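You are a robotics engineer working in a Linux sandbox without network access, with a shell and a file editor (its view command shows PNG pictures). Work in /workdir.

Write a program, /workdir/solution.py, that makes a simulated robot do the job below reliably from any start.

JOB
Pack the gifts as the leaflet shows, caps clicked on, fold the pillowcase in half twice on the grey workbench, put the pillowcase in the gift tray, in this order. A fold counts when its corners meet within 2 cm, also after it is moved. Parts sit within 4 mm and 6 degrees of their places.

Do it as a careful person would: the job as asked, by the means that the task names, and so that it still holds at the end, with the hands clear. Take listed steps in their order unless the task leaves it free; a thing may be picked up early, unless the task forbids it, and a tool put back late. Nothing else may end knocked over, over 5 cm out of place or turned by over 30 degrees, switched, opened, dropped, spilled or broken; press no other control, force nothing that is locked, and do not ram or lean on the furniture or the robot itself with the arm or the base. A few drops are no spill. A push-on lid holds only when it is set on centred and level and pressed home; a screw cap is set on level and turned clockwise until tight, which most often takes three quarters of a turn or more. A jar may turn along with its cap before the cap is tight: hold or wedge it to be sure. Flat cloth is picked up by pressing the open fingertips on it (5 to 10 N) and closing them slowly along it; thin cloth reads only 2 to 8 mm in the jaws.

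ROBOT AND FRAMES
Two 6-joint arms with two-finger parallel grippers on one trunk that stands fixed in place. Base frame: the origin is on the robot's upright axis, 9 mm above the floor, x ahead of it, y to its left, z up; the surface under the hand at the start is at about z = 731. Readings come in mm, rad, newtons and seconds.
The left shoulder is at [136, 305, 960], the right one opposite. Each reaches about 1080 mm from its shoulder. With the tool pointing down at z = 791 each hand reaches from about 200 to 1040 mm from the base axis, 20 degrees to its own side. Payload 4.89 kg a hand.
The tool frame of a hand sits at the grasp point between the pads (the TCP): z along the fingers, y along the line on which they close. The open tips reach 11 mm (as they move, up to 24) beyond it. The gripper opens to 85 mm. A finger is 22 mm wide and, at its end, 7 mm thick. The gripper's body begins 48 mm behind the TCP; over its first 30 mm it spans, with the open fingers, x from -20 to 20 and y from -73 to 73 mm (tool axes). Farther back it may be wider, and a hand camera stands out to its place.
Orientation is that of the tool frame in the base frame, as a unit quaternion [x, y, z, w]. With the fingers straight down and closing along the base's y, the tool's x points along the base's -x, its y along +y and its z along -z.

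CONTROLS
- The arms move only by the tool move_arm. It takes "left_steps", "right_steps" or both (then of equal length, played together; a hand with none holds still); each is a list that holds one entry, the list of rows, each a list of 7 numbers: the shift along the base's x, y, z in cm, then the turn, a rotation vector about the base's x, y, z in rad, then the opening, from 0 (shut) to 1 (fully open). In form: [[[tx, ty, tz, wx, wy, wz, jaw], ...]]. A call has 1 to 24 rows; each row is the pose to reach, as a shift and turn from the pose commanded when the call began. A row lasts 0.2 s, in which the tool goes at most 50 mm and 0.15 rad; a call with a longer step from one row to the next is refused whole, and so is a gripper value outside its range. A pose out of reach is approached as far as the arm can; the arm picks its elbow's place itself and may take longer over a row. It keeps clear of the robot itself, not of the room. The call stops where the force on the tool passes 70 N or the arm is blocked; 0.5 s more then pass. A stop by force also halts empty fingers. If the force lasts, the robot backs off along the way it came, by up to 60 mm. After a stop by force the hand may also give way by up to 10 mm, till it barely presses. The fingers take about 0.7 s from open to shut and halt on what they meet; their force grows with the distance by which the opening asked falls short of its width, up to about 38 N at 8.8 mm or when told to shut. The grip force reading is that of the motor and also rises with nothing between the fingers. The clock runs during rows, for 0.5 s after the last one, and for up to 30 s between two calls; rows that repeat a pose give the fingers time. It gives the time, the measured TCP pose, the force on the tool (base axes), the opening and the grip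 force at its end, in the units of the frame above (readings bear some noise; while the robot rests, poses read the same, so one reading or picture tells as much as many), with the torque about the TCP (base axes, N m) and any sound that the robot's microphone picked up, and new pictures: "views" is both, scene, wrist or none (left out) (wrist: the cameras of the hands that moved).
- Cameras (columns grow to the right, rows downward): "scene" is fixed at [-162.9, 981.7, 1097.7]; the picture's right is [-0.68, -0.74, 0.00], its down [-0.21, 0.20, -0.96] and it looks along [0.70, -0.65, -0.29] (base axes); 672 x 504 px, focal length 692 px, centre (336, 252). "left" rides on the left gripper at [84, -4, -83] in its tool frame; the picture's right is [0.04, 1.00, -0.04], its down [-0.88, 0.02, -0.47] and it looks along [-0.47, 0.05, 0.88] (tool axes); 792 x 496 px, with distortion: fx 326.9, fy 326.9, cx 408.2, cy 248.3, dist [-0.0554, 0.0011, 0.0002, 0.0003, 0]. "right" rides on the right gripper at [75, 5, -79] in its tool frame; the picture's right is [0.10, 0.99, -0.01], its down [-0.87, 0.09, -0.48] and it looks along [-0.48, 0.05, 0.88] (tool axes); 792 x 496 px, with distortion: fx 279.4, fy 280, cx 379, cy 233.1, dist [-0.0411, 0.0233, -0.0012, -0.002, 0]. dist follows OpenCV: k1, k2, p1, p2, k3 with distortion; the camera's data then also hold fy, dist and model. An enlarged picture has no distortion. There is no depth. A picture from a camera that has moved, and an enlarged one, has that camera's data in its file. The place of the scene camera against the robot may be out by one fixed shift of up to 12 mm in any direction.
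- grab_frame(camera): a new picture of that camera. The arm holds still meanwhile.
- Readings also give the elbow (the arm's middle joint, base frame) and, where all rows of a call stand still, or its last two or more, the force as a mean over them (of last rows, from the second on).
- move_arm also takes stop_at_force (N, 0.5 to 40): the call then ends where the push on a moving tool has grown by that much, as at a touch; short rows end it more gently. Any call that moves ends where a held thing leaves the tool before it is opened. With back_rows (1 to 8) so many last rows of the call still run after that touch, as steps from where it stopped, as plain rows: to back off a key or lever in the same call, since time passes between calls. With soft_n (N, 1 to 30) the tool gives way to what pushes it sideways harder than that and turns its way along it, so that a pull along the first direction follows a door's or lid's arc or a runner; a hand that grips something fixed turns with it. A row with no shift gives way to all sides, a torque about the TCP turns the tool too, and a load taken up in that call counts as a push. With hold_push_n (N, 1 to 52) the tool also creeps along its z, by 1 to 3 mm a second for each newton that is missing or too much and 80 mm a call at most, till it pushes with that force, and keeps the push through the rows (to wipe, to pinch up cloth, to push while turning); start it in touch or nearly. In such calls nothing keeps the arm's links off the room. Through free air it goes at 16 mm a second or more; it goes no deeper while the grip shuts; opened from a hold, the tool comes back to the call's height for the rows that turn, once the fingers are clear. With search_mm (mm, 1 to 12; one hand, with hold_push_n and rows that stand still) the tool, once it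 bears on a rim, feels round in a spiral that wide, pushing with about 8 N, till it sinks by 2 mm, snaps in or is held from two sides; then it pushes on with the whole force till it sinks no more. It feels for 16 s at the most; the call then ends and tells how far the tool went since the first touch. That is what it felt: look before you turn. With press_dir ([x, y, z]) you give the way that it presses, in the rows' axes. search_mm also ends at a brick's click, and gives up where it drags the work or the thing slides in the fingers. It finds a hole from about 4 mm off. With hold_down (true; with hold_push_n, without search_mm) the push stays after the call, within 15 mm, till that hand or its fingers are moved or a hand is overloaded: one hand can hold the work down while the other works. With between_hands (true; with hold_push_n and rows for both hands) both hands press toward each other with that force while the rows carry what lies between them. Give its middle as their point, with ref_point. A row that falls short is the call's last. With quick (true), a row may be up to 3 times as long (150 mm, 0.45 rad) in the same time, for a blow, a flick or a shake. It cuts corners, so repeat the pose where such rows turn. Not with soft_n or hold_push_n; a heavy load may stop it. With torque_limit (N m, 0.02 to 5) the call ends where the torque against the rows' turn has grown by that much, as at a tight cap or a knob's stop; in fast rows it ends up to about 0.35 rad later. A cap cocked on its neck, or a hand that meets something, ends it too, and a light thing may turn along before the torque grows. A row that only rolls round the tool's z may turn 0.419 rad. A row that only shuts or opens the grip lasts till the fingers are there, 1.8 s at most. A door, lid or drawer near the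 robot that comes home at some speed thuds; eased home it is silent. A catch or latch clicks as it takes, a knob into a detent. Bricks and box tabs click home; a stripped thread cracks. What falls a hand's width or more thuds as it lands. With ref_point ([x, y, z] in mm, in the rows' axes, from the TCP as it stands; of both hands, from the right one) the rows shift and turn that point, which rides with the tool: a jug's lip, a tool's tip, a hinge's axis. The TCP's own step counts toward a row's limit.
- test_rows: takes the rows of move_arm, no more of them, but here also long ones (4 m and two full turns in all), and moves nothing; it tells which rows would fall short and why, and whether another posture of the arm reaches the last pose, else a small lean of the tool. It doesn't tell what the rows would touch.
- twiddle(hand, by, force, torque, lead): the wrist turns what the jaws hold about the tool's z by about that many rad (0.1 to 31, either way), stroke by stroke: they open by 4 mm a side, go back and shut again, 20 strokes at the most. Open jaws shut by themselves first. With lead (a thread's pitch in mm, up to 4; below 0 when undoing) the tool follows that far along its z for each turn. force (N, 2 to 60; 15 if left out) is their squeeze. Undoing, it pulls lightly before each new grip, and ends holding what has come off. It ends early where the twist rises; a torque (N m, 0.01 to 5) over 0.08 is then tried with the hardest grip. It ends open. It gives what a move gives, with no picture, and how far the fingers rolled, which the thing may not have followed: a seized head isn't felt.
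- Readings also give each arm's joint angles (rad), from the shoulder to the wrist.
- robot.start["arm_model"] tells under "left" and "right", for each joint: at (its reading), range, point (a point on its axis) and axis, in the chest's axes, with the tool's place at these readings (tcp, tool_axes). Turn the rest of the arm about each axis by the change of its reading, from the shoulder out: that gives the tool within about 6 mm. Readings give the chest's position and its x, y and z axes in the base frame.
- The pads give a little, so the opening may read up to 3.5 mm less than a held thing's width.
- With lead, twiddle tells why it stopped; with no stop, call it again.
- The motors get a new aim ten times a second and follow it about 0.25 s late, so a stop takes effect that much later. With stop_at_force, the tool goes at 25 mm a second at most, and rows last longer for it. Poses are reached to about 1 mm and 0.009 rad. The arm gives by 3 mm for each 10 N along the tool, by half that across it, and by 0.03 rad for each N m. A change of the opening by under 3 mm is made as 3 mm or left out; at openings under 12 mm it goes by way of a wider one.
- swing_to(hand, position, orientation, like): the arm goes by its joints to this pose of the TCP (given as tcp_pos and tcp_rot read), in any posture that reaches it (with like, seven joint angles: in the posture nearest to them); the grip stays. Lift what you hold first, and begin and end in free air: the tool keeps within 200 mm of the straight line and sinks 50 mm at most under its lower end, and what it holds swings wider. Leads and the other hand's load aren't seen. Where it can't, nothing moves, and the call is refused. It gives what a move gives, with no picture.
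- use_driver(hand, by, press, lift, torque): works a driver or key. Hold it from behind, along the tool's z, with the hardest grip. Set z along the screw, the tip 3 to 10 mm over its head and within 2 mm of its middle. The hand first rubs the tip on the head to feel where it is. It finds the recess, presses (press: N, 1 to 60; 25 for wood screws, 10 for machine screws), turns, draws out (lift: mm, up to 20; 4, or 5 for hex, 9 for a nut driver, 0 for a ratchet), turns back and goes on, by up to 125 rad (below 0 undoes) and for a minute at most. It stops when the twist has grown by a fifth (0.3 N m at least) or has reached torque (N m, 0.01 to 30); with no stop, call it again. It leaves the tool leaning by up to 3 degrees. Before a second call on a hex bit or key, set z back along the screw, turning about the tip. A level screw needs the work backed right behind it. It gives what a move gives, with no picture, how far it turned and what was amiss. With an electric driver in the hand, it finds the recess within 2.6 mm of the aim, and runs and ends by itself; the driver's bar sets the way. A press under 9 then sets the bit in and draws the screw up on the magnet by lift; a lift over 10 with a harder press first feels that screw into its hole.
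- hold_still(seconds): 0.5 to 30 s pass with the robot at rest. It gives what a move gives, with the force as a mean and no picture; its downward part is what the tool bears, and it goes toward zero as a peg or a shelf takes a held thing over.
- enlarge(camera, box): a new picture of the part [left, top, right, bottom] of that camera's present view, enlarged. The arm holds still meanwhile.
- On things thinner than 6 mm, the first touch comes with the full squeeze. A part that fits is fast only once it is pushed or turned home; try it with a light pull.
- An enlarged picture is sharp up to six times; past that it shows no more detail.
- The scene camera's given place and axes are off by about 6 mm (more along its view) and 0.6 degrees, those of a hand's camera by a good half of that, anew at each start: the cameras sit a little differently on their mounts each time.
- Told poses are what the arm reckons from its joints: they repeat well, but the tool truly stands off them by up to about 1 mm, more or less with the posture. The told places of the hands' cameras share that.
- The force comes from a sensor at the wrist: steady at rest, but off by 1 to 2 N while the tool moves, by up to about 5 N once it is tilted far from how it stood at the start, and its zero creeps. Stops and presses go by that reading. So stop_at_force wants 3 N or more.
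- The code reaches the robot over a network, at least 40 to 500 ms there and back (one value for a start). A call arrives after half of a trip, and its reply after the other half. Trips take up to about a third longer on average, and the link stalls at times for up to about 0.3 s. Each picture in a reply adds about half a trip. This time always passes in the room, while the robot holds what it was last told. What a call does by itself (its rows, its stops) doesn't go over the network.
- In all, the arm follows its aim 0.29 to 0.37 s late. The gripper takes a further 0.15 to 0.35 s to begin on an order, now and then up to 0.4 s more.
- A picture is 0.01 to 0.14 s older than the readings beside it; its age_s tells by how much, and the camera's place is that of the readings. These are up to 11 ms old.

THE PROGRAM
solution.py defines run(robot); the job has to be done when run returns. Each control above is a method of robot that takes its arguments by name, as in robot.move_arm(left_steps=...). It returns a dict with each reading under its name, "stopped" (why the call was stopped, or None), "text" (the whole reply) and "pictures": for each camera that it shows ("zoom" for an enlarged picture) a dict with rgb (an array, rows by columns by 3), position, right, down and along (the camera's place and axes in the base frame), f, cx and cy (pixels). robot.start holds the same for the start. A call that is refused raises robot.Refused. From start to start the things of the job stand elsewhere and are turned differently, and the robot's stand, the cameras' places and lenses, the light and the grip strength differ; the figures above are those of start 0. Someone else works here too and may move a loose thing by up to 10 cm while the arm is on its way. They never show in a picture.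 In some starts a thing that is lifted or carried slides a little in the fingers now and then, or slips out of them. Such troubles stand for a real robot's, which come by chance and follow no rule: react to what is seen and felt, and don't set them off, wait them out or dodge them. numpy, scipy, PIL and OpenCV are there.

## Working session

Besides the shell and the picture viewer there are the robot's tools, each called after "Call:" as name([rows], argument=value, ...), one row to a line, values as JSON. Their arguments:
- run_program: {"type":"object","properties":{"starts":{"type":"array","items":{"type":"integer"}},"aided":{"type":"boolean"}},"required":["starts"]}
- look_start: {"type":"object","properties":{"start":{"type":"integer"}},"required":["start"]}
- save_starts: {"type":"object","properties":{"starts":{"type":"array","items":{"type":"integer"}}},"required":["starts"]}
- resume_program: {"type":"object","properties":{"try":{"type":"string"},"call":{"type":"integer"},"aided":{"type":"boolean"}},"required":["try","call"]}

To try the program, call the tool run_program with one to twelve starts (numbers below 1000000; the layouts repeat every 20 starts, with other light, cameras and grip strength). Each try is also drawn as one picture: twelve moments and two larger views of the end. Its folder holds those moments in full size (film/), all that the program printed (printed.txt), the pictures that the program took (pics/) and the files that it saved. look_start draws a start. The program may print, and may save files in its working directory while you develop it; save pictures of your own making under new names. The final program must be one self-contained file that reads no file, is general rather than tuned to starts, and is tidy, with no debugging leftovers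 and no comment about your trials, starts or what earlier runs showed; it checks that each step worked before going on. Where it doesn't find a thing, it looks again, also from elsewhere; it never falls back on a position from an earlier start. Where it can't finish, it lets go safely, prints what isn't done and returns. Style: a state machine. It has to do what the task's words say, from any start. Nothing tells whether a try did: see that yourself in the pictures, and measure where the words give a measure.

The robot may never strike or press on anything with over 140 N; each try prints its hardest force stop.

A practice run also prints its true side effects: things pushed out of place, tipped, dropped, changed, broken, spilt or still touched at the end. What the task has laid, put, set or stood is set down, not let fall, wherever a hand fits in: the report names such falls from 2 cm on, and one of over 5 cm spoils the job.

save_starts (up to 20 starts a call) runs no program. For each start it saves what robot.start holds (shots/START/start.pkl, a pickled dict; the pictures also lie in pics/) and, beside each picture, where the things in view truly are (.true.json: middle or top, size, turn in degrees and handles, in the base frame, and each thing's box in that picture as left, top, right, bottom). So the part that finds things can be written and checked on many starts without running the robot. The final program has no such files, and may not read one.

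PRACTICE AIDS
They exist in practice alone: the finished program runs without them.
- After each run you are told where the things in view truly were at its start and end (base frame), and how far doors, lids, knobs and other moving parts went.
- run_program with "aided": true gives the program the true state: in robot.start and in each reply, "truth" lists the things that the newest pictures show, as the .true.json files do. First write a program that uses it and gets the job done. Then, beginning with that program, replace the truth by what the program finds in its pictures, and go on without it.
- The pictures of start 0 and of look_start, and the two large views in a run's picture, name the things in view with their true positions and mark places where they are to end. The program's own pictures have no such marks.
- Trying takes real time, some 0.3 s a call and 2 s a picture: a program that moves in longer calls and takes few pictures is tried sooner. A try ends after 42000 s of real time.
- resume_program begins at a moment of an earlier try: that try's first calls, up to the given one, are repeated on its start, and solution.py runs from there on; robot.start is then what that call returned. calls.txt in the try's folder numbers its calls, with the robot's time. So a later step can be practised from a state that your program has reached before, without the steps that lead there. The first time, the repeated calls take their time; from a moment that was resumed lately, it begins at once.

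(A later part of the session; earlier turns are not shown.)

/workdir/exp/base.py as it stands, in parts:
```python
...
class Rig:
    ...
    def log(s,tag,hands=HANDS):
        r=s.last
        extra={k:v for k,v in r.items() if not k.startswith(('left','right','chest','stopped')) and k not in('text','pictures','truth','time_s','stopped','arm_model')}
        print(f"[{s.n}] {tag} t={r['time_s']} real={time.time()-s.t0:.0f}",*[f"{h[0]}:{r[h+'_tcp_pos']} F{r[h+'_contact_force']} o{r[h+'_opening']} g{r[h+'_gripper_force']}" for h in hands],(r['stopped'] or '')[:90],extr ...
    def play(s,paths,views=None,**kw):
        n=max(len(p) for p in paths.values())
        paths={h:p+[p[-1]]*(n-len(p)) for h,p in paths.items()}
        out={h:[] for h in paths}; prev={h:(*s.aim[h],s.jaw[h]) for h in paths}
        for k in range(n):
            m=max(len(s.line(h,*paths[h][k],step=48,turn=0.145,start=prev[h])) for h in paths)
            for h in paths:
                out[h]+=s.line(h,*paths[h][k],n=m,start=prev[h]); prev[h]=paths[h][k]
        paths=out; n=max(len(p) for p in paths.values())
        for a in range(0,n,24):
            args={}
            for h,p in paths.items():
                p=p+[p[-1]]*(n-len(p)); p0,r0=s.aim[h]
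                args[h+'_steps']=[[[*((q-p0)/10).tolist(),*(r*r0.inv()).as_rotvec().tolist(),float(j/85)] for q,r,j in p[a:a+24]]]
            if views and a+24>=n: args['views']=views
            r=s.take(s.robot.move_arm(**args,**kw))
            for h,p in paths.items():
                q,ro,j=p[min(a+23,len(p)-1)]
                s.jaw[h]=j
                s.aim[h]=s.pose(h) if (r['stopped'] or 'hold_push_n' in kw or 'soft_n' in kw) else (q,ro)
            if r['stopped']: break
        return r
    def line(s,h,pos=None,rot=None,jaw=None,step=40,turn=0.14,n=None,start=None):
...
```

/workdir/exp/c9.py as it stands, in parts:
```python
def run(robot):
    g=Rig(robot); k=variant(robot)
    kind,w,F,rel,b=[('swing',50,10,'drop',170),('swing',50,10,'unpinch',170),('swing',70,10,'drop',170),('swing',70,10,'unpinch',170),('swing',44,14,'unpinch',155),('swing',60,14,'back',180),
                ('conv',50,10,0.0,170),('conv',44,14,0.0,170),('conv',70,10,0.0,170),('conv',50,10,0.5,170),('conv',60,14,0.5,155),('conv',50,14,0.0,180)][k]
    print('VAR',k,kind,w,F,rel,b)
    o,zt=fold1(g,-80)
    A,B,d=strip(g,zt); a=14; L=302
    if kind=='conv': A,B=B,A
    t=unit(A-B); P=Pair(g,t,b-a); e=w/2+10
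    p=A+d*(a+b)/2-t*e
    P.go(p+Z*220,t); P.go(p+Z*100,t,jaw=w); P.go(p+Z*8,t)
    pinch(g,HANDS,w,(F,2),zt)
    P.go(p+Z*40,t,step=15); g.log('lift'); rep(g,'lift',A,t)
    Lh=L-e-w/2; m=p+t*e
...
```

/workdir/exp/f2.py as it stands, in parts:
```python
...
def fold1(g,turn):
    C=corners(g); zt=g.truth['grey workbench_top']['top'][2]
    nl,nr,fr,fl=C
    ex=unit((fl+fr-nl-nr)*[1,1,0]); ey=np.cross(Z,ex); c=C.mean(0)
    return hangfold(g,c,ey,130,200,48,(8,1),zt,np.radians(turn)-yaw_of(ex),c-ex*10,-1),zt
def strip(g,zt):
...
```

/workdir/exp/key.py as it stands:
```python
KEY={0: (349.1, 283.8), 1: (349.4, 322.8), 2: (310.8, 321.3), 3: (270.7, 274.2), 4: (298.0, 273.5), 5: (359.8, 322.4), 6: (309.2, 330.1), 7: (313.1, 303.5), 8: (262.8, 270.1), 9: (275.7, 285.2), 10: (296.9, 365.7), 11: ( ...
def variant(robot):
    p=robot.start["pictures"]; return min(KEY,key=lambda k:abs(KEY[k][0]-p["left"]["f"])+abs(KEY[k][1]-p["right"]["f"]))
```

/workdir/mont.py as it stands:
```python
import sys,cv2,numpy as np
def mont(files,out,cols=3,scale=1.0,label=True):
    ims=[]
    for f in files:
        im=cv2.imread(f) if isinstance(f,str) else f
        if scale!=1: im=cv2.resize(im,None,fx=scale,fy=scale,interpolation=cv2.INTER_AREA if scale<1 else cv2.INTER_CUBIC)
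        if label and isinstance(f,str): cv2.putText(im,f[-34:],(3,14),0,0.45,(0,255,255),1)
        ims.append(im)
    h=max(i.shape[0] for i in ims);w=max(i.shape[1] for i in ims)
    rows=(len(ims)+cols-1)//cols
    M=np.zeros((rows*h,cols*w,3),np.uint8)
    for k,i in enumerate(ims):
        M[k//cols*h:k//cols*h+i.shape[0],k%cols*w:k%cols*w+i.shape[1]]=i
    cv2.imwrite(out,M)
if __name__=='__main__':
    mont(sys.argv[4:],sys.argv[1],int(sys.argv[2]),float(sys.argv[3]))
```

Call:
run_program(starts=[1008,1028,1048,1068,1088,1108,1128,1148,1168,1188,1208,1228], aided=true)

```text
start 1008: the program ran to its end; ended at 56 s after 25 calls; force stops 1, the hardest at 157 N; side effects: none; picture: runs/014_start1008/film.png
truly, at the start (base frame, mm): pillow mist bottle middle [598.0, 461.0, 810.0], turned 132.0 degrees; sleep balm jar middle [416.0, 514.0, 777.0], turned -55.0 degrees; lavender oil bottle middle [451.0, 429.0, 798.0], turned -88.0 degrees; white spray cap middle [553.0, 418.0, 772.0], turned -125.0 degrees; balm lid middle [656.0, 378.0, 766.0], turned 75.0 degrees; pillowcase middle [612.0, 130.0, 750.0], its own corners [[399.0, 278.0, 750.0], [412.0, -23.0, 750.0], [815.0, -11.0, 752.0], [802.0, 290.0, 750.0]], 100% lying open; grey workbench top [787.0, 110.0, 750.0], turned -87.0 degrees; gift tray top [570.0, -237.0, 753.0], turned -87.0 degrees; small gift board middle [560.0, 448.0, 754.0], turned -95.0 degrees; gift tray middle [610.0, -235.0, 769.0], turned -87.0 degrees
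truly, at the end (base frame, mm): pillow mist bottle middle [598.0, 461.0, 810.0], turned 132.0 degrees; sleep balm jar middle [416.0, 514.0, 777.0], turned -55.0 degrees; lavender oil bottle middle [451.0, 429.0, 798.0], turned -88.0 degrees; white spray cap middle [553.0, 418.0, 772.0], turned -125.0 degrees; balm lid middle [656.0, 378.0, 766.0], turned 75.0 degrees; pillowcase middle [573.0, 155.0, 762.0], its own corners [[557.0, 324.0, 750.0], [495.0, 39.0, 750.0], [665.0, -26.0, 750.0], [515.0, 220.0, 751.0]], 36% lying open; grey workbench top [787.0, 110.0, 750.0], turned -87.0 degrees; gift tray top [570.0, -237.0, 753.0], turned -87.0 degrees; small gift board middle [560.0, 448.0, 754.0], turned -95.0 degrees; gift tray middle [610.0, -235.0, 769.0], turned -87.0 degrees

start 1028: the program ran to its end; ended at 54 s after 26 calls; force stops 1, the hardest at 155 N; side effects: none; picture: runs/014_start1028/film.png
truly, at the start (base frame, mm): pillow mist bottle middle [598.0, 461.0, 810.0], turned 132.0 degrees; sleep balm jar middle [416.0, 514.0, 777.0], turned -55.0 degrees; lavender oil bottle middle [451.0, 429.0, 798.0], turned -88.0 degrees; white spray cap middle [553.0, 418.0, 772.0], turned -125.0 degrees; balm lid middle [656.0, 378.0, 766.0], turned 75.0 degrees; pillowcase middle [612.0, 130.0, 750.0], its own corners [[399.0, 278.0, 750.0], [412.0, -23.0, 750.0], [815.0, -11.0, 752.0], [802.0, 290.0, 750.0]], 100% lying open; grey workbench top [787.0, 110.0, 750.0], turned -87.0 degrees; gift tray top [570.0, -237.0, 753.0], turned -87.0 degrees; small gift board middle [560.0, 448.0, 754.0], turned -95.0 degrees; gift tray middle [610.0, -235.0, 769.0], turned -87.0 degrees
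truly, at the end (base frame, mm): pillow mist bottle middle [598.0, 461.0, 810.0], turned 132.0 degrees; sleep balm jar middle [416.0, 514.0, 777.0], turned -55.0 degrees; lavender oil bottle middle [451.0, 429.0, 798.0], turned -88.0 degrees; white spray cap middle [553.0, 418.0, 772.0], turned -125.0 degrees; balm lid middle [656.0, 378.0, 766.0], turned 75.0 degrees; pillowcase middle [562.0, 161.0, 759.0], its own corners [[479.0, 227.0, 750.0], [445.0, 140.0, 750.0], [596.0, -42.0, 751.0], [515.0, 192.0, 750.0]], 33% lying open; grey workbench top [787.0, 110.0, 750.0], turned -87.0 degrees; gift tray top [570.0, -237.0, 753.0], turned -87.0 degrees; small gift board middle [560.0, 448.0, 754.0], turned -95.0 degrees; gift tray middle [610.0, -235.0, 769.0], turned -87.0 degrees

start 1048: the program ran to its end; ended at 60 s after 25 calls; force stops 1, the hardest at 125 N; side effects: none; picture: runs/014_start1048/film.png
truly, at the start (base frame, mm): pillow mist bottle middle [598.0, 461.0, 810.0], turned 132.0 degrees; sleep balm jar middle [416.0, 514.0, 777.0], turned -55.0 degrees; lavender oil bottle middle [451.0, 429.0, 798.0], turned -88.0 degrees; white spray cap middle [553.0, 418.0, 772.0], turned -125.0 degrees; balm lid middle [656.0, 378.0, 766.0], turned 75.0 degrees; pillowcase middle [612.0, 130.0, 750.0], its own corners [[399.0, 278.0, 750.0], [412.0, -23.0, 750.0], [815.0, -11.0, 752.0], [802.0, 290.0, 750.0]], 100% lying open; grey workbench top [787.0, 110.0, 750.0], turned -87.0 degrees; gift tray top [570.0, -237.0, 753.0], turned -87.0 degrees; small gift board middle [560.0, 448.0, 754.0], turned -95.0 degrees; gift tray middle [610.0, -235.0, 769.0], turned -87.0 degrees
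truly, at the end (base frame, mm): pillow mist bottle middle [598.0, 461.0, 810.0], turned 132.0 degrees; sleep balm jar middle [416.0, 514.0, 777.0], turned -55.0 degrees; lavender oil bottle middle [451.0, 429.0, 798.0], turned -88.0 degrees; white spray cap middle [553.0, 418.0, 772.0], turned -125.0 degrees; balm lid middle [656.0, 378.0, 766.0], turned 75.0 degrees; pillowcase middle [564.0, 143.0, 761.0], its own corners [[570.0, 289.0, 750.0], [478.0, 25.0, 750.0], [625.0, -30.0, 750.0], [528.0, 246.0, 750.0]], 33% lying open; grey workbench top [787.0, 110.0, 750.0], turned -87.0 degrees; gift tray top [570.0, -237.0, 753.0], turned -87.0 degrees; small gift board middle [560.0, 448.0, 754.0], turned -95.0 degrees; gift tray middle [610.0, -235.0, 769.0], turned -87.0 degrees

start 1068: the program ran to its end; ended at 59 s after 26 calls; force stops 1, the hardest at 146 N; side effects: none; picture: runs/014_start1068/film.png
truly, at the start (base frame, mm): pillow mist bottle middle [598.0, 461.0, 810.0], turned 132.0 degrees; sleep balm jar middle [416.0, 514.0, 777.0], turned -55.0 degrees; lavender oil bottle middle [451.0, 429.0, 798.0], turned -88.0 degrees; white spray cap middle [553.0, 418.0, 772.0], turned -125.0 degrees; balm lid middle [656.0, 378.0, 766.0], turned 75.0 degrees; pillowcase middle [612.0, 130.0, 750.0], its own corners [[399.0, 278.0, 750.0], [412.0, -23.0, 750.0], [815.0, -11.0, 752.0], [802.0, 290.0, 750.0]], 100% lying open; grey workbench top [787.0, 110.0, 750.0], turned -87.0 degrees; gift tray top [570.0, -237.0, 753.0], turned -87.0 degrees; small gift board middle [560.0, 448.0, 754.0], turned -95.0 degrees; gift tray middle [610.0, -235.0, 769.0], turned -87.0 degrees
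truly, at the end (base frame, mm): pillow mist bottle middle [598.0, 461.0, 810.0], turned 132.0 degrees; sleep balm jar middle [416.0, 514.0, 777.0], turned -55.0 degrees; lavender oil bottle middle [451.0, 429.0, 798.0], turned -88.0 degrees; white spray cap middle [553.0, 418.0, 772.0], turned -125.0 degrees; balm lid middle [656.0, 378.0, 766.0], turned 75.0 degrees; pillowcase middle [497.0, 68.0, 762.0], its own corners [[597.0, 105.0, 750.0], [372.0, 102.0, 747.0], [528.0, -63.0, 750.0], [562.0, 81.0, 752.0]], 27% lying open; grey workbench top [787.0, 110.0, 750.0], turned -87.0 degrees; gift tray top [570.0, -237.0, 753.0], turned -87.0 degrees; small gift board middle [560.0, 448.0, 754.0], turned -95.0 degrees; gift tray middle [610.0, -235.0, 769.0], turned -87.0 degrees

start 1088: the program ran to its end; ended at 61 s after 26 calls; force stops 1, the hardest at 97 N; side effects: none; picture: runs/014_start1088/film.png
truly, at the start (base frame, mm): pillow mist bottle middle [598.0, 461.0, 810.0], turned 132.0 degrees; sleep balm jar middle [416.0, 514.0, 777.0], turned -55.0 degrees; lavender oil bottle middle [451.0, 429.0, 798.0], turned -88.0 degrees; white spray cap middle [553.0, 418.0, 772.0], turned -125.0 degrees; balm lid middle [656.0, 378.0, 766.0], turned 75.0 degrees; pillowcase middle [612.0, 130.0, 750.0], its own corners [[399.0, 278.0, 750.0], [412.0, -23.0, 750.0], [815.0, -11.0, 752.0], [802.0, 290.0, 750.0]], 100% lying open; grey workbench top [787.0, 110.0, 750.0], turned -87.0 degrees; gift tray top [570.0, -237.0, 753.0], turned -87.0 degrees; small gift board middle [560.0, 448.0, 754.0], turned -95.0 degrees; gift tray middle [610.0, -235.0, 769.0], turned -87.0 degrees; gift set leaflet middle [1027.0, -101.0,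 891.0], turned -85.0 degrees
truly, at the end (base frame, mm): pillow mist bottle middle [598.0, 461.0, 810.0], turned 132.0 degrees; sleep balm jar middle [416.0, 514.0, 777.0], turned -55.0 degrees; lavender oil bottle middle [451.0, 429.0, 798.0], turned -88.0 degrees; white spray cap middle [553.0, 418.0, 772.0], turned -125.0 degrees; balm lid middle [656.0, 378.0, 766.0], turned 75.0 degrees; pillowcase middle [555.0, 143.0, 761.0], its own corners [[462.0, 246.0, 750.0], [470.0, 51.0, 750.0], [605.0, -17.0, 751.0], [527.0, 249.0, 750.0]], 30% lying open; grey workbench top [787.0, 110.0, 750.0], turned -87.0 degrees; gift tray top [570.0, -237.0, 753.0], turned -87.0 degrees; small gift board middle [560.0, 448.0, 754.0], turned -95.0 degrees; gift tray middle [610.0, -235.0, 769.0], turned -87.0 degrees

start 1108: the program ran to its end; ended at 60 s after 26 calls; force stops 1, the hardest at 100 N; side effects: none; picture: runs/014_start1108/film.png
truly, at the start (base frame, mm): pillow mist bottle middle [598.0, 461.0, 810.0], turned 132.0 degrees; sleep balm jar middle [416.0, 514.0, 777.0], turned -55.0 degrees; lavender oil bottle middle [451.0, 429.0, 798.0], turned -88.0 degrees; white spray cap middle [553.0, 418.0, 772.0], turned -125.0 degrees; balm lid middle [656.0, 378.0, 766.0], turned 75.0 degrees; pillowcase middle [612.0, 130.0, 750.0], its own corners [[399.0, 278.0, 750.0], [412.0, -23.0, 750.0], [815.0, -11.0, 752.0], [802.0, 290.0, 750.0]], 100% lying open; grey workbench top [787.0, 110.0, 750.0], turned -87.0 degrees; gift tray top [570.0, -237.0, 753.0], turned -87.0 degrees; small gift board middle [560.0, 448.0, 754.0], turned -95.0 degrees; gift tray middle [610.0, -235.0, 769.0], turned -87.0 degrees
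truly, at the end (base frame, mm): pillow mist bottle middle [598.0, 461.0, 810.0], turned 132.0 degrees; sleep balm jar middle [416.0, 514.0, 777.0], turned -55.0 degrees; lavender oil bottle middle [451.0, 429.0, 798.0], turned -88.0 degrees; white spray cap middle [553.0, 418.0, 772.0], turned -125.0 degrees; balm lid middle [656.0, 378.0, 766.0], turned 75.0 degrees; pillowcase middle [547.0, 155.0, 760.0], its own corners [[467.0, 321.0, 751.0], [457.0, 42.0, 750.0], [636.0, -15.0, 750.0], [491.0, 248.0, 750.0]], 41% lying open; grey workbench top [787.0, 110.0, 750.0], turned -87.0 degrees; gift tray top [570.0, -237.0, 753.0], turned -87.0 degrees; small gift board middle [560.0, 448.0, 754.0], turned -95.0 degrees; gift tray middle [610.0, -235.0, 769.0], turned -87.0 degrees

start 1128: the program ran to its end; ended at 46 s after 24 calls; force stops 1, the hardest at 70 N; side effects: none; picture: runs/014_start1128/film.png
truly, at the start (base frame, mm): pillow mist bottle middle [598.0, 461.0, 810.0], turned 132.0 degrees; sleep balm jar middle [416.0, 514.0, 777.0], turned -55.0 degrees; lavender oil bottle middle [451.0, 429.0, 798.0], turned -88.0 degrees; white spray cap middle [553.0, 418.0, 772.0], turned -125.0 degrees; balm lid middle [656.0, 378.0, 766.0], turned 75.0 degrees; pillowcase middle [612.0, 130.0, 750.0], its own corners [[399.0, 278.0, 750.0], [412.0, -23.0, 750.0], [815.0, -11.0, 752.0], [802.0, 290.0, 750.0]], 100% lying open; grey workbench top [787.0, 110.0, 750.0], turned -87.0 degrees; gift tray top [570.0, -237.0, 753.0], turned -87.0 degrees; small gift board middle [560.0, 448.0, 754.0], turned -95.0 degrees; gift tray middle [610.0, -235.0, 769.0], turned -87.0 degrees
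truly, at the end (base frame, mm): pillow mist bottle middle [598.0, 461.0, 810.0], turned 132.0 degrees; sleep balm jar middle [416.0, 514.0, 777.0], turned -55.0 degrees; lavender oil bottle middle [451.0, 429.0, 798.0], turned -88.0 degrees; white spray cap middle [553.0, 418.0, 772.0], turned -125.0 degrees; balm lid middle [656.0, 378.0, 766.0], turned 75.0 degrees; pillowcase middle [510.0, 128.0, 751.0], its own corners [[681.0, 59.0, 750.0], [386.0, 10.0, 750.0], [378.0, 7.0, 753.0], [673.0, 60.0, 752.0]], 53% lying open; grey workbench top [787.0, 110.0, 750.0], turned -87.0 degrees; gift tray top [570.0, -237.0, 753.0], turned -87.0 degrees; small gift board middle [560.0, 448.0, 754.0], turned -95.0 degrees

start 1148: the program ran to its end; ended at 49 s after 24 calls; force stops 1, the hardest at 70 N; side effects: gt case on the floor; picture: runs/014_start1148/film.png
truly, at the start (base frame, mm): pillow mist bottle middle [598.0, 461.0, 810.0], turned 132.0 degrees; sleep balm jar middle [416.0, 514.0, 777.0], turned -55.0 degrees; lavender oil bottle middle [451.0, 429.0, 798.0], turned -88.0 degrees; white spray cap middle [553.0, 418.0, 772.0], turned -125.0 degrees; balm lid middle [656.0, 378.0, 766.0], turned 75.0 degrees; pillowcase middle [612.0, 130.0, 750.0], its own corners [[399.0, 278.0, 750.0], [412.0, -23.0, 750.0], [815.0, -11.0, 752.0], [802.0, 290.0, 750.0]], 100% lying open; grey workbench top [787.0, 110.0, 750.0], turned -87.0 degrees; gift tray top [570.0, -237.0, 753.0], turned -87.0 degrees; small gift board middle [560.0, 448.0, 754.0], turned -95.0 degrees; gift tray middle [610.0, -235.0, 769.0], turned -87.0 degrees
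truly, at the end (base frame, mm): pillow mist bottle middle [598.0, 461.0, 810.0], turned 132.0 degrees; sleep balm jar middle [416.0, 514.0, 777.0], turned -55.0 degrees; lavender oil bottle middle [451.0, 429.0, 798.0], turned -88.0 degrees; white spray cap middle [553.0, 418.0, 772.0], turned -125.0 degrees; balm lid middle [656.0, 378.0, 766.0], turned 75.0 degrees; pillowcase middle [376.0, 193.0, 27.0], its own corners [[416.0, 253.0, 10.0], [371.0, 66.0, 10.0], [354.0, 145.0, 10.0], [373.0, 97.0, 15.0]], 17% lying open; grey workbench top [787.0, 110.0, 750.0], turned -87.0 degrees; gift tray top [570.0, -237.0, 753.0], turned -87.0 degrees; small gift board middle [560.0, 448.0, 754.0], turned -95.0 degrees

start 1168: the program ran to its end; ended at 45 s after 24 calls; force stops 1, the hardest at 70 N; side effects: none; picture: runs/014_start1168/film.png
truly, at the start (base frame, mm): pillow mist bottle middle [598.0, 461.0, 810.0], turned 132.0 degrees; sleep balm jar middle [416.0, 514.0, 777.0], turned -55.0 degrees; lavender oil bottle middle [451.0, 429.0, 798.0], turned -88.0 degrees; white spray cap middle [553.0, 418.0, 772.0], turned -125.0 degrees; balm lid middle [656.0, 378.0, 766.0], turned 75.0 degrees; pillowcase middle [612.0, 130.0, 750.0], its own corners [[399.0, 278.0, 750.0], [412.0, -23.0, 750.0], [815.0, -11.0, 752.0], [802.0, 290.0, 750.0]], 100% lying open; grey workbench top [787.0, 110.0, 750.0], turned -87.0 degrees; gift tray top [570.0, -237.0, 753.0], turned -87.0 degrees; gift tray middle [610.0, -235.0, 769.0], turned -87.0 degrees; small gift board middle [560.0, 448.0, 754.0], turned -95.0 degrees; gift set leaflet middle [1027.0, -101.0, 891.0], turned -85.0 degrees
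truly, at the end (base frame, mm): pillow mist bottle middle [598.0, 461.0, 810.0], turned 132.0 degrees; sleep balm jar middle [416.0, 514.0, 777.0], turned -55.0 degrees; lavender oil bottle middle [451.0, 429.0, 798.0], turned -88.0 degrees; white spray cap middle [553.0, 418.0, 772.0], turned -125.0 degrees; balm lid middle [656.0, 378.0, 766.0], turned 75.0 degrees; pillowcase middle [499.0, 127.0, 752.0], its own corners [[665.0, 46.0, 750.0], [365.0, 17.0, 745.0], [356.0, 21.0, 746.0], [655.0, 47.0, 753.0]], 51% lying open; grey workbench top [787.0, 110.0, 750.0], turned -87.0 degrees; gift tray top [570.0, -237.0, 753.0], turned -87.0 degrees; small gift board middle [560.0, 448.0, 754.0], turned -95.0 degrees

start 1188: the program ran to its end; ended at 47 s after 24 calls; force stops 1, the hardest at 150 N; side effects: none; picture: runs/014_start1188/film.png
truly, at the start (base frame, mm): pillow mist bottle middle [598.0, 461.0, 810.0], turned 132.0 degrees; sleep balm jar middle [416.0, 514.0, 777.0], turned -55.0 degrees; lavender oil bottle middle [451.0, 429.0, 798.0], turned -88.0 degrees; white spray cap middle [553.0, 418.0, 772.0], turned -125.0 degrees; balm lid middle [656.0, 378.0, 766.0], turned 75.0 degrees; pillowcase middle [612.0, 130.0, 750.0], its own corners [[399.0, 278.0, 750.0], [412.0, -23.0, 750.0], [815.0, -11.0, 752.0], [802.0, 290.0, 750.0]], 100% lying open; grey workbench top [787.0, 110.0, 750.0], turned -87.0 degrees; gift tray top [570.0, -237.0, 753.0], turned -87.0 degrees; small gift board middle [560.0, 448.0, 754.0], turned -95.0 degrees; gift tray middle [610.0, -235.0, 769.0], turned -87.0 degrees
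truly, at the end (base frame, mm): pillow mist bottle middle [598.0, 461.0, 810.0], turned 132.0 degrees; sleep balm jar middle [416.0, 514.0, 777.0], turned -55.0 degrees; lavender oil bottle middle [451.0, 429.0, 798.0], turned -88.0 degrees; white spray cap middle [553.0, 418.0, 772.0], turned -125.0 degrees; balm lid middle [656.0, 378.0, 766.0], turned 75.0 degrees; pillowcase middle [509.0, 142.0, 751.0], its own corners [[682.0, 81.0, 750.0], [390.0, 18.0, 750.0], [383.0, 15.0, 753.0], [674.0, 92.0, 752.0]], 52% lying open; grey workbench top [787.0, 110.0, 750.0], turned -87.0 degrees; gift tray top [570.0, -237.0, 753.0], turned -87.0 degrees; small gift board middle [560.0, 448.0, 754.0], turned -95.0 degrees

start 1208: the program ran to its end; ended at 45 s after 24 calls; force stops 1, the hardest at 143 N; side effects: none; picture: runs/014_start1208/film.png
truly, at the start (base frame, mm): pillow mist bottle middle [598.0, 461.0, 810.0], turned 132.0 degrees; sleep balm jar middle [416.0, 514.0, 777.0], turned -55.0 degrees; lavender oil bottle middle [451.0, 429.0, 798.0], turned -88.0 degrees; white spray cap middle [553.0, 418.0, 772.0], turned -125.0 degrees; balm lid middle [656.0, 378.0, 766.0], turned 75.0 degrees; pillowcase middle [612.0, 130.0, 750.0], its own corners [[399.0, 278.0, 750.0], [412.0, -23.0, 750.0], [815.0, -11.0, 752.0], [802.0, 290.0, 750.0]], 100% lying open; grey workbench top [787.0, 110.0, 750.0], turned -87.0 degrees; gift tray top [570.0, -237.0, 753.0], turned -87.0 degrees; small gift board middle [560.0, 448.0, 754.0], turned -95.0 degrees; gift tray middle [610.0, -235.0, 769.0], turned -87.0 degrees
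truly, at the end (base frame, mm): pillow mist bottle middle [598.0, 461.0, 810.0], turned 132.0 degrees; sleep balm jar middle [416.0, 514.0, 777.0], turned -55.0 degrees; lavender oil bottle middle [451.0, 429.0, 798.0], turned -88.0 degrees; white spray cap middle [553.0, 418.0, 772.0], turned -125.0 degrees; balm lid middle [656.0, 378.0, 766.0], turned 75.0 degrees; pillowcase middle [505.0, 133.0, 751.0], its own corners [[675.0, 72.0, 750.0], [387.0, 12.0, 750.0], [382.0, 8.0, 752.0], [667.0, 83.0, 752.0]], 49% lying open; grey workbench top [787.0, 110.0, 750.0], turned -87.0 degrees; small gift board middle [560.0, 448.0, 754.0], turned -95.0 degrees

start 1228: the program ran to its end; ended at 43 s after 24 calls; force stops 0; side effects: none; picture: runs/014_start1228/film.png
truly, at the start (base frame, mm): pillow mist bottle middle [598.0, 461.0, 810.0], turned 132.0 degrees; sleep balm jar middle [416.0, 514.0, 777.0], turned -55.0 degrees; lavender oil bottle middle [451.0, 429.0, 798.0], turned -88.0 degrees; white spray cap middle [553.0, 418.0, 772.0], turned -125.0 degrees; balm lid middle [656.0, 378.0, 766.0], turned 75.0 degrees; pillowcase middle [612.0, 130.0, 750.0], its own corners [[399.0, 278.0, 750.0], [412.0, -23.0, 750.0], [815.0, -11.0, 752.0], [802.0, 290.0, 750.0]], 100% lying open; grey workbench top [787.0, 110.0, 750.0], turned -87.0 degrees; gift tray top [570.0, -237.0, 753.0], turned -87.0 degrees; small gift board middle [560.0, 448.0, 754.0], turned -95.0 degrees; gift tray middle [610.0, -235.0, 769.0], turned -87.0 degrees
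truly, at the end (base frame, mm): pillow mist bottle middle [598.0, 461.0, 810.0], turned 132.0 degrees; sleep balm jar middle [416.0, 514.0, 777.0], turned -55.0 degrees; lavender oil bottle middle [451.0, 429.0, 798.0], turned -88.0 degrees; white spray cap middle [553.0, 418.0, 772.0], turned -125.0 degrees; balm lid middle [656.0, 378.0, 766.0], turned 75.0 degrees; pillowcase middle [533.0, 117.0, 752.0], its own corners [[712.0, 77.0, 750.0], [430.0, -14.0, 750.0], [423.0, -20.0, 753.0], [702.0, 75.0, 752.0]], 51% lying open; grey workbench top [787.0, 110.0, 750.0], turned -87.0 degrees; gift tray top [570.0, -237.0, 753.0], turned -87.0 degrees; small gift board middle [560.0, 448.0, 754.0], turned -95.0 degrees
```

```bash
cd /workdir; for s in 1008 1128 1228; do tail -n +9 runs/014_start$s/log.txt | cut -c1-330; done; python3 mont.py v/a.jpg 6 0.4 $(ls runs/014_start{1008,1128,1228}/pics/*zoom.png)
```

```text
[14] pinch t=36.7 real=188 l:[643.3, 241.4, 769.0] F[-2.1, 3.1, 13.5] o19.5 g16.4 r:[464.0, 178.4, 769.1] F[4.5, -1.3, 13.8] o18.9 g19.9  {'stops so far': '1, the hardest at 157 N'}
[15] lift t=40.1 real=216 l:[469.7, 198.4, 808.8] F[-0.4, 0.6, -0.3] o1.9 g29.9 r:[488.7, 44.5, 808.4] F[-0.1, 0.5, -0.3] o2.6 g5.4  {'stops so far': '1, the hardest at 157 N'}
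CL lift (-229 -194 0) (-112 85 1) (-110 90 5) (-207 -192 3) top 53 open 0.45 d03 21 d12 6 max 307
CL hang (-65 -261 68) (16 -11 26) (-60 75 162) (11 -181 73) top 260 open 0.17 d03 110 d12 178 max 348
CL half (-105 -278 0) (0 -9 0) (-187 80 3) (-43 -185 1) top 97 open 0.39 d03 111 d12 206 max 366
[21] laid t=52.1 real=301 l:[533.8, 207.0, 793.5] F[-0.2, -0.3, 0.8] o1.9 g30.0 r:[552.7, 52.9, 794.0] F[0.4, 0.5, 0.0] o2.6 g5.9  {'stops so far': '1, the hardest at 157 N'}
CL laid (-100 -281 0) (1 -8 0) (-156 79 0) (-43 -185 1) top 50 open 0.34 d03 111 d12 179 max 365
CL done (-99 -282 0) (1 -8 0) (-159 79 0) (-43 -185 1) top 45 open 0.36 d03 112 d12 182 max 366
[14] pinch t=38.1 real=175 l:[711.6, 241.2, 771.3] F[-0.5, -3.8, 14.9] o9.6 g15.0 r:[524.5, 196.8, 769.9] F[5.3, -1.6, 14.8] o10.7 g13.4  {'stops so far': '2, the hardest at 70 N'}
[15] lift t=39.0 real=181 l:[710.5, 241.8, 772.7] F[0.9, -1.8, 12.4] o7.0 g11.2 r:[527.7, 195.6, 770.8] F[-1.3, 1.5, 13.9] o9.6 g13.1  {'stops so far': '2, the hardest at 70 N'}
CL lift (-7 -14 0) (-302 13 0) (-309 11 3) (-14 -11 2) top 15 open 0.52 d03 7 d12 8 max 303
[17] laid t=40.0 real=188 l:[711.0, 241.8, 774.6] F[-2.6, -1.0, 6.2] o0.7 g0.2 r:[527.8, 195.8, 773.1] F[1.8, 0.0, 5.3] o4.1 g3.2 stopped in row 2 (left hand): the arm was blocked (arm near the other arm); the commanded  {'stops so far': '3, the hardest at 70 N'}
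CL laid (-296 13 0) (1 -13 0) (8 -11 3) (-288 11 2) top 15 open 0.52 d03 8 d12 8 max 304
CL open (-300 11 0) (0 -1 0) (9 1 3) (-292 9 2) top 15 open 0.51 d03 8 d12 9 max 308
CL swept (-226 -2 0) (72 6 0) (80 8 3) (-219 -4 2) top 15 open 0.52 d03 7 d12 9 max 306
CL done (-226 -2 0) (73 6 0) (81 8 3) (-218 -4 2) top 15 open 0.53 d03 8 d12 9 max 307
[14] pinch t=33.9 real=166 l:[712.2, 239.9, 775.1] F[-3.1, 2.1, 11.9] o2.3 g34.7 r:[522.3, 189.8, 775.8] F[-1.5, 2.6, 13.3] o1.9 g34.7  {'stops so far': 2}
[15] lift t=34.9 real=173 l:[712.3, 239.8, 775.6] F[-1.4, 0.1, 1.8] o2.3 g34.8 r:[523.2, 189.3, 776.2] F[0.5, 0.8, 3.3] o1.9 g34.4 stopped in row 2 (left hand): the arm was blocked (arm near the other arm); the commanded  {'stops so far': 3}
CL lift (4 -6 0) (-298 0 0) (-305 -2 3) (-5 -6 2) top 21 open 0.48 d03 9 d12 8 max 308
[17] laid t=36.1 real=185 l:[712.3, 240.2, 775.8] F[-0.9, -0.2, 0.7] o2.3 g34.5 r:[523.3, 189.2, 776.5] F[1.0, 0.6, 1.4] o1.9 g34.6 stopped in row 1 (left hand): the arm was blocked (arm near the other arm); the commanded  {'stops so far': 4}
CL laid (-305 6 0) (-4 0 0) (4 2 3) (-296 6 2) top 21 open 0.48 d03 9 d12 8 max 308
CL open (-309 7 0) (-7 16 0) (0 18 3) (-300 7 2) top 21 open 0.48 d03 9 d12 8 max 309
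CL swept (-258 -14 0) (34 33 0) (41 39 3) (-248 -14 2) top 19 open 0.5 d03 10 d12 9 max 303
CL done (-258 -14 0) (34 34 0) (42 39 3) (-248 -14 2) top 18 open 0.51 d03 10 d12 9 max 304
```

View /workdir/v/a.jpg

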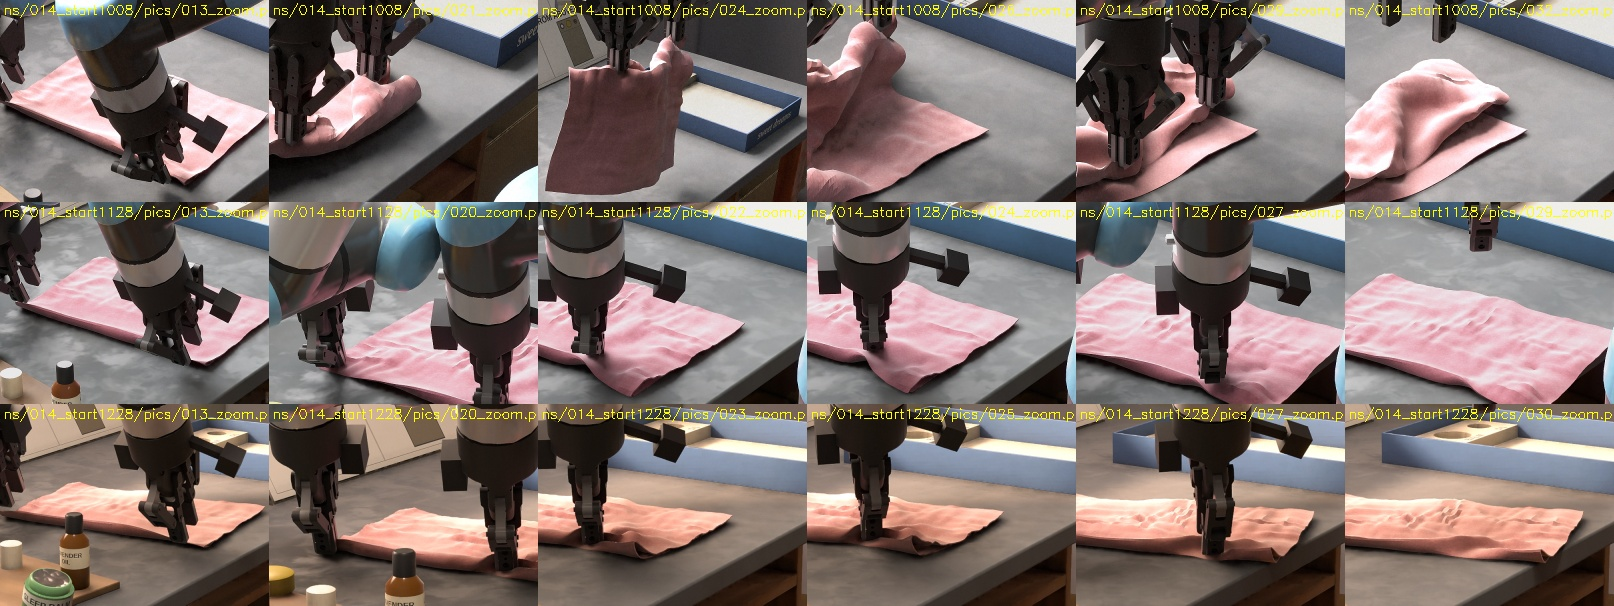

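```bash
cd /workdir && python3 - <<'E'
s=open('exp/base.py').read()
s=s.replace("            if r['stopped']: break\n","            if r['stopped'] and 'stop_at_force' not in kw and 'search_mm' not in kw:\n                s.log('STOP'); raise RuntimeError(r['stopped'][:100])\n            if r['stopped']: break\n")
open('exp/base.py','w').write(s)
E
sed -i 's/fold1(g,-80)/fold1(g,-70)/' exp/c9.py; sed -i 's/c-ex\*10,-1/c-ex*20,-1/' exp/f2.py
cat exp/base.py exp/key.py exp/hf.py exp/f2.py exp/c9.py > solution.py
```

```text
(no output)
```

Call:
run_program(starts=[1008,1028,1068,1108,1128,1148,1208,1228], aided=true)

```text
start 1008: the program ran to its end; ended at 59 s after 25 calls; force stops 0; side effects: none; picture: runs/015_start1008/film.png
truly, at the start (base frame, mm): pillow mist bottle middle [598.0, 461.0, 810.0], turned 132.0 degrees; sleep balm jar middle [416.0, 514.0, 777.0], turned -55.0 degrees; lavender oil bottle middle [451.0, 429.0, 798.0], turned -88.0 degrees; white spray cap middle [553.0, 418.0, 772.0], turned -125.0 degrees; balm lid middle [656.0, 378.0, 766.0], turned 75.0 degrees; pillowcase middle [612.0, 130.0, 750.0], its own corners [[399.0, 278.0, 750.0], [412.0, -23.0, 750.0], [815.0, -11.0, 752.0], [802.0, 290.0, 750.0]], 100% lying open; grey workbench top [787.0, 110.0, 750.0], turned -87.0 degrees; gift tray top [570.0, -237.0, 753.0], turned -87.0 degrees; small gift board middle [560.0, 448.0, 754.0], turned -95.0 degrees; gift tray middle [610.0, -235.0, 769.0], turned -87.0 degrees
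truly, at the end (base frame, mm): pillow mist bottle middle [598.0, 461.0, 810.0], turned 132.0 degrees; sleep balm jar middle [416.0, 514.0, 777.0], turned -55.0 degrees; lavender oil bottle middle [451.0, 429.0, 798.0], turned -88.0 degrees; white spray cap middle [553.0, 418.0, 772.0], turned -125.0 degrees; balm lid middle [656.0, 378.0, 766.0], turned 75.0 degrees; pillowcase middle [523.0, 147.0, 765.0], its own corners [[534.0, 109.0, 750.0], [599.0, 76.0, 752.0], [559.0, 42.0, 754.0], [538.0, 41.0, 750.0]], 27% lying open; grey workbench top [787.0, 110.0, 750.0], turned -87.0 degrees; gift tray top [570.0, -237.0, 753.0], turned -87.0 degrees; small gift board middle [560.0, 448.0, 754.0], turned -95.0 degrees; gift tray middle [610.0, -235.0, 769.0], turned -87.0 degrees

start 1028: the program ran to its end; ended at 57 s after 26 calls; force stops 0; side effects: none; picture: runs/015_start1028/film.png
truly, at the start (base frame, mm): pillow mist bottle middle [598.0, 461.0, 810.0], turned 132.0 degrees; sleep balm jar middle [416.0, 514.0, 777.0], turned -55.0 degrees; lavender oil bottle middle [451.0, 429.0, 798.0], turned -88.0 degrees; white spray cap middle [553.0, 418.0, 772.0], turned -125.0 degrees; balm lid middle [656.0, 378.0, 766.0], turned 75.0 degrees; pillowcase middle [612.0, 130.0, 750.0], its own corners [[399.0, 278.0, 750.0], [412.0, -23.0, 750.0], [815.0, -11.0, 752.0], [802.0, 290.0, 750.0]], 100% lying open; grey workbench top [787.0, 110.0, 750.0], turned -87.0 degrees; gift tray top [570.0, -237.0, 753.0], turned -87.0 degrees; small gift board middle [560.0, 448.0, 754.0], turned -95.0 degrees; gift tray middle [610.0, -235.0, 769.0], turned -87.0 degrees
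truly, at the end (base frame, mm): pillow mist bottle middle [598.0, 461.0, 810.0], turned 132.0 degrees; sleep balm jar middle [416.0, 514.0, 777.0], turned -55.0 degrees; lavender oil bottle middle [451.0, 429.0, 798.0], turned -88.0 degrees; white spray cap middle [553.0, 418.0, 772.0], turned -125.0 degrees; balm lid middle [656.0, 378.0, 766.0], turned 75.0 degrees; pillowcase middle [504.0, 130.0, 760.0], its own corners [[520.0, 63.0, 750.0], [518.0, 166.0, 759.0], [515.0, 26.0, 755.0], [510.0, 21.0, 750.0]], 26% lying open; grey workbench top [787.0, 110.0, 750.0], turned -87.0 degrees; gift tray top [570.0, -237.0, 753.0], turned -87.0 degrees; small gift board middle [560.0, 448.0, 754.0], turned -95.0 degrees; gift tray middle [610.0, -235.0, 769.0], turned -87.0 degrees

start 1068: the program ran to its end; ended at 62 s after 26 calls; force stops 0; side effects: none; picture: runs/015_start1068/film.png
truly, at the start (base frame, mm): pillow mist bottle middle [598.0, 461.0, 810.0], turned 132.0 degrees; sleep balm jar middle [416.0, 514.0, 777.0], turned -55.0 degrees; lavender oil bottle middle [451.0, 429.0, 798.0], turned -88.0 degrees; white spray cap middle [553.0, 418.0, 772.0], turned -125.0 degrees; balm lid middle [656.0, 378.0, 766.0], turned 75.0 degrees; pillowcase middle [612.0, 130.0, 750.0], its own corners [[399.0, 278.0, 750.0], [412.0, -23.0, 750.0], [815.0, -11.0, 752.0], [802.0, 290.0, 750.0]], 100% lying open; grey workbench top [787.0, 110.0, 750.0], turned -87.0 degrees; gift tray top [570.0, -237.0, 753.0], turned -87.0 degrees; small gift board middle [560.0, 448.0, 754.0], turned -95.0 degrees; gift tray middle [610.0, -235.0, 769.0], turned -87.0 degrees
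truly, at the end (base frame, mm): pillow mist bottle middle [598.0, 461.0, 810.0], turned 132.0 degrees; sleep balm jar middle [416.0, 514.0, 777.0], turned -55.0 degrees; lavender oil bottle middle [451.0, 429.0, 798.0], turned -88.0 degrees; white spray cap middle [553.0, 418.0, 772.0], turned -125.0 degrees; balm lid middle [656.0, 378.0, 766.0], turned 75.0 degrees; pillowcase middle [527.0, 127.0, 756.0], its own corners [[534.0, 28.0, 750.0], [546.0, 36.0, 753.0], [530.0, 27.0, 755.0], [523.0, 23.0, 752.0]], 25% lying open; grey workbench top [787.0, 110.0, 750.0], turned -87.0 degrees; gift tray top [570.0, -237.0, 753.0], turned -87.0 degrees; small gift board middle [560.0, 448.0, 754.0], turned -95.0 degrees; gift tray middle [610.0, -235.0, 769.0], turned -87.0 degrees

start 1108: the program ran to its end; ended at 59 s after 26 calls; force stops 0; side effects: none; picture: runs/015_start1108/film.png
truly, at the start (base frame, mm): pillow mist bottle middle [598.0, 461.0, 810.0], turned 132.0 degrees; sleep balm jar middle [416.0, 514.0, 777.0], turned -55.0 degrees; lavender oil bottle middle [451.0, 429.0, 798.0], turned -88.0 degrees; white spray cap middle [553.0, 418.0, 772.0], turned -125.0 degrees; balm lid middle [656.0, 378.0, 766.0], turned 75.0 degrees; pillowcase middle [612.0, 130.0, 750.0], its own corners [[399.0, 278.0, 750.0], [412.0, -23.0, 750.0], [815.0, -11.0, 752.0], [802.0, 290.0, 750.0]], 100% lying open; grey workbench top [787.0, 110.0, 750.0], turned -87.0 degrees; gift tray top [570.0, -237.0, 753.0], turned -87.0 degrees; small gift board middle [560.0, 448.0, 754.0], turned -95.0 degrees; gift tray middle [610.0, -235.0, 769.0], turned -87.0 degrees
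truly, at the end (base frame, mm): pillow mist bottle middle [598.0, 461.0, 810.0], turned 132.0 degrees; sleep balm jar middle [416.0, 514.0, 777.0], turned -55.0 degrees; lavender oil bottle middle [451.0, 429.0, 798.0], turned -88.0 degrees; white spray cap middle [553.0, 418.0, 772.0], turned -125.0 degrees; balm lid middle [656.0, 378.0, 766.0], turned 75.0 degrees; pillowcase middle [543.0, 134.0, 758.0], its own corners [[465.0, 15.0, 750.0], [553.0, 39.0, 752.0], [541.0, 30.0, 755.0], [484.0, 17.0, 751.0]], 31% lying open; grey workbench top [787.0, 110.0, 750.0], turned -87.0 degrees; gift tray top [570.0, -237.0, 753.0], turned -87.0 degrees; small gift board middle [560.0, 448.0, 754.0], turned -95.0 degrees; gift tray middle [610.0, -235.0, 769.0], turned -87.0 degrees

start 1128: the program ran to its end; ended at 50 s after 24 calls; force stops 0; side effects: none; picture: runs/015_start1128/film.png
truly, at the start (base frame, mm): pillow mist bottle middle [598.0, 461.0, 810.0], turned 132.0 degrees; sleep balm jar middle [416.0, 514.0, 777.0], turned -55.0 degrees; lavender oil bottle middle [451.0, 429.0, 798.0], turned -88.0 degrees; white spray cap middle [553.0, 418.0, 772.0], turned -125.0 degrees; balm lid middle [656.0, 378.0, 766.0], turned 75.0 degrees; pillowcase middle [612.0, 130.0, 750.0], its own corners [[399.0, 278.0, 750.0], [412.0, -23.0, 750.0], [815.0, -11.0, 752.0], [802.0, 290.0, 750.0]], 100% lying open; grey workbench top [787.0, 110.0, 750.0], turned -87.0 degrees; gift tray top [570.0, -237.0, 753.0], turned -87.0 degrees; small gift board middle [560.0, 448.0, 754.0], turned -95.0 degrees; gift tray middle [610.0, -235.0, 769.0], turned -87.0 degrees
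truly, at the end (base frame, mm): pillow mist bottle middle [598.0, 461.0, 810.0], turned 132.0 degrees; sleep balm jar middle [416.0, 514.0, 777.0], turned -55.0 degrees; lavender oil bottle middle [451.0, 429.0, 798.0], turned -88.0 degrees; white spray cap middle [553.0, 418.0, 772.0], turned -125.0 degrees; balm lid middle [656.0, 378.0, 766.0], turned 75.0 degrees; pillowcase middle [512.0, 126.0, 757.0], its own corners [[586.0, 120.0, 770.0], [501.0, 15.0, 750.0], [511.0, 5.0, 752.0], [446.0, 10.0, 751.0]], 29% lying open; grey workbench top [787.0, 110.0, 750.0], turned -87.0 degrees; gift tray top [570.0, -237.0, 753.0], turned -87.0 degrees; gift tray middle [610.0, -235.0, 769.0], turned -87.0 degrees; small gift board middle [560.0, 448.0, 754.0], turned -95.0 degrees

start 1148: the program ran to its end; ended at 52 s after 24 calls; force stops 0; side effects: none; picture: runs/015_start1148/film.png
truly, at the start (base frame, mm): pillow mist bottle middle [598.0, 461.0, 810.0], turned 132.0 degrees; sleep balm jar middle [416.0, 514.0, 777.0], turned -55.0 degrees; lavender oil bottle middle [451.0, 429.0, 798.0], turned -88.0 degrees; white spray cap middle [553.0, 418.0, 772.0], turned -125.0 degrees; balm lid middle [656.0, 378.0, 766.0], turned 75.0 degrees; pillowcase middle [612.0, 130.0, 750.0], its own corners [[399.0, 278.0, 750.0], [412.0, -23.0, 750.0], [815.0, -11.0, 752.0], [802.0, 290.0, 750.0]], 100% lying open; grey workbench top [787.0, 110.0, 750.0], turned -87.0 degrees; gift tray top [570.0, -237.0, 753.0], turned -87.0 degrees; small gift board middle [560.0, 448.0, 754.0], turned -95.0 degrees; gift tray middle [610.0, -235.0, 769.0], turned -87.0 degrees
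truly, at the end (base frame, mm): pillow mist bottle middle [598.0, 461.0, 810.0], turned 132.0 degrees; sleep balm jar middle [416.0, 514.0, 777.0], turned -55.0 degrees; lavender oil bottle middle [451.0, 429.0, 798.0], turned -88.0 degrees; white spray cap middle [553.0, 418.0, 772.0], turned -125.0 degrees; balm lid middle [656.0, 378.0, 766.0], turned 75.0 degrees; pillowcase middle [515.0, 128.0, 754.0], its own corners [[590.0, 190.0, 751.0], [494.0, 18.0, 750.0], [492.0, 12.0, 752.0], [461.0, 1.0, 753.0]], 29% lying open; grey workbench top [787.0, 110.0, 750.0], turned -87.0 degrees; gift tray top [570.0, -237.0, 753.0], turned -87.0 degrees; gift tray middle [610.0, -235.0, 769.0], turned -87.0 degrees; small gift board middle [560.0, 448.0, 754.0], turned -95.0 degrees

start 1208: the program ran to its end; ended at 57 s after 24 calls; force stops 0; side effects: none; picture: runs/015_start1208/film.png
truly, at the start (base frame, mm): pillow mist bottle middle [598.0, 461.0, 810.0], turned 132.0 degrees; sleep balm jar middle [416.0, 514.0, 777.0], turned -55.0 degrees; lavender oil bottle middle [451.0, 429.0, 798.0], turned -88.0 degrees; white spray cap middle [553.0, 418.0, 772.0], turned -125.0 degrees; balm lid middle [656.0, 378.0, 766.0], turned 75.0 degrees; pillowcase middle [612.0, 130.0, 750.0], its own corners [[399.0, 278.0, 750.0], [412.0, -23.0, 750.0], [815.0, -11.0, 752.0], [802.0, 290.0, 750.0]], 100% lying open; grey workbench top [787.0, 110.0, 750.0], turned -87.0 degrees; gift tray top [570.0, -237.0, 753.0], turned -87.0 degrees; small gift board middle [560.0, 448.0, 754.0], turned -95.0 degrees; gift tray middle [610.0, -235.0, 769.0], turned -87.0 degrees
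truly, at the end (base frame, mm): pillow mist bottle middle [598.0, 461.0, 810.0], turned 132.0 degrees; sleep balm jar middle [416.0, 514.0, 777.0], turned -55.0 degrees; lavender oil bottle middle [451.0, 429.0, 798.0], turned -88.0 degrees; white spray cap middle [553.0, 418.0, 772.0], turned -125.0 degrees; balm lid middle [656.0, 378.0, 766.0], turned 75.0 degrees; pillowcase middle [445.0, 102.0, 756.0], its own corners [[470.0, 11.0, 757.0], [422.0, 3.0, 751.0], [421.0, -2.0, 753.0], [472.0, 5.0, 760.0]], 23% lying open; grey workbench top [787.0, 110.0, 750.0], turned -87.0 degrees; gift tray middle [610.0, -235.0, 769.0], turned -87.0 degrees; small gift board middle [560.0, 448.0, 754.0], turned -95.0 degrees

start 1228: the program ran to its end; ended at 57 s after 24 calls; force stops 0; side effects: none; picture: runs/015_start1228/film.png
truly, at the start (base frame, mm): pillow mist bottle middle [598.0, 461.0, 810.0], turned 132.0 degrees; sleep balm jar middle [416.0, 514.0, 777.0], turned -55.0 degrees; lavender oil bottle middle [451.0, 429.0, 798.0], turned -88.0 degrees; white spray cap middle [553.0, 418.0, 772.0], turned -125.0 degrees; balm lid middle [656.0, 378.0, 766.0], turned 75.0 degrees; pillowcase middle [612.0, 130.0, 750.0], its own corners [[399.0, 278.0, 750.0], [412.0, -23.0, 750.0], [815.0, -11.0, 752.0], [802.0, 290.0, 750.0]], 100% lying open; grey workbench top [787.0, 110.0, 750.0], turned -87.0 degrees; gift tray top [570.0, -237.0, 753.0], turned -87.0 degrees; small gift board middle [560.0, 448.0, 754.0], turned -95.0 degrees; gift tray middle [610.0, -235.0, 769.0], turned -87.0 degrees
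truly, at the end (base frame, mm): pillow mist bottle middle [598.0, 461.0, 810.0], turned 132.0 degrees; sleep balm jar middle [416.0, 514.0, 777.0], turned -55.0 degrees; lavender oil bottle middle [451.0, 429.0, 798.0], turned -88.0 degrees; white spray cap middle [553.0, 418.0, 772.0], turned -125.0 degrees; balm lid middle [656.0, 378.0, 766.0], turned 75.0 degrees; pillowcase middle [521.0, 132.0, 754.0], its own corners [[597.0, 201.0, 750.0], [502.0, 15.0, 750.0], [499.0, 14.0, 752.0], [520.0, 25.0, 761.0]], 26% lying open; grey workbench top [787.0, 110.0, 750.0], turned -87.0 degrees; gift tray middle [610.0, -235.0, 769.0], turned -87.0 degrees; small gift board middle [560.0, 448.0, 754.0], turned -95.0 degrees
```

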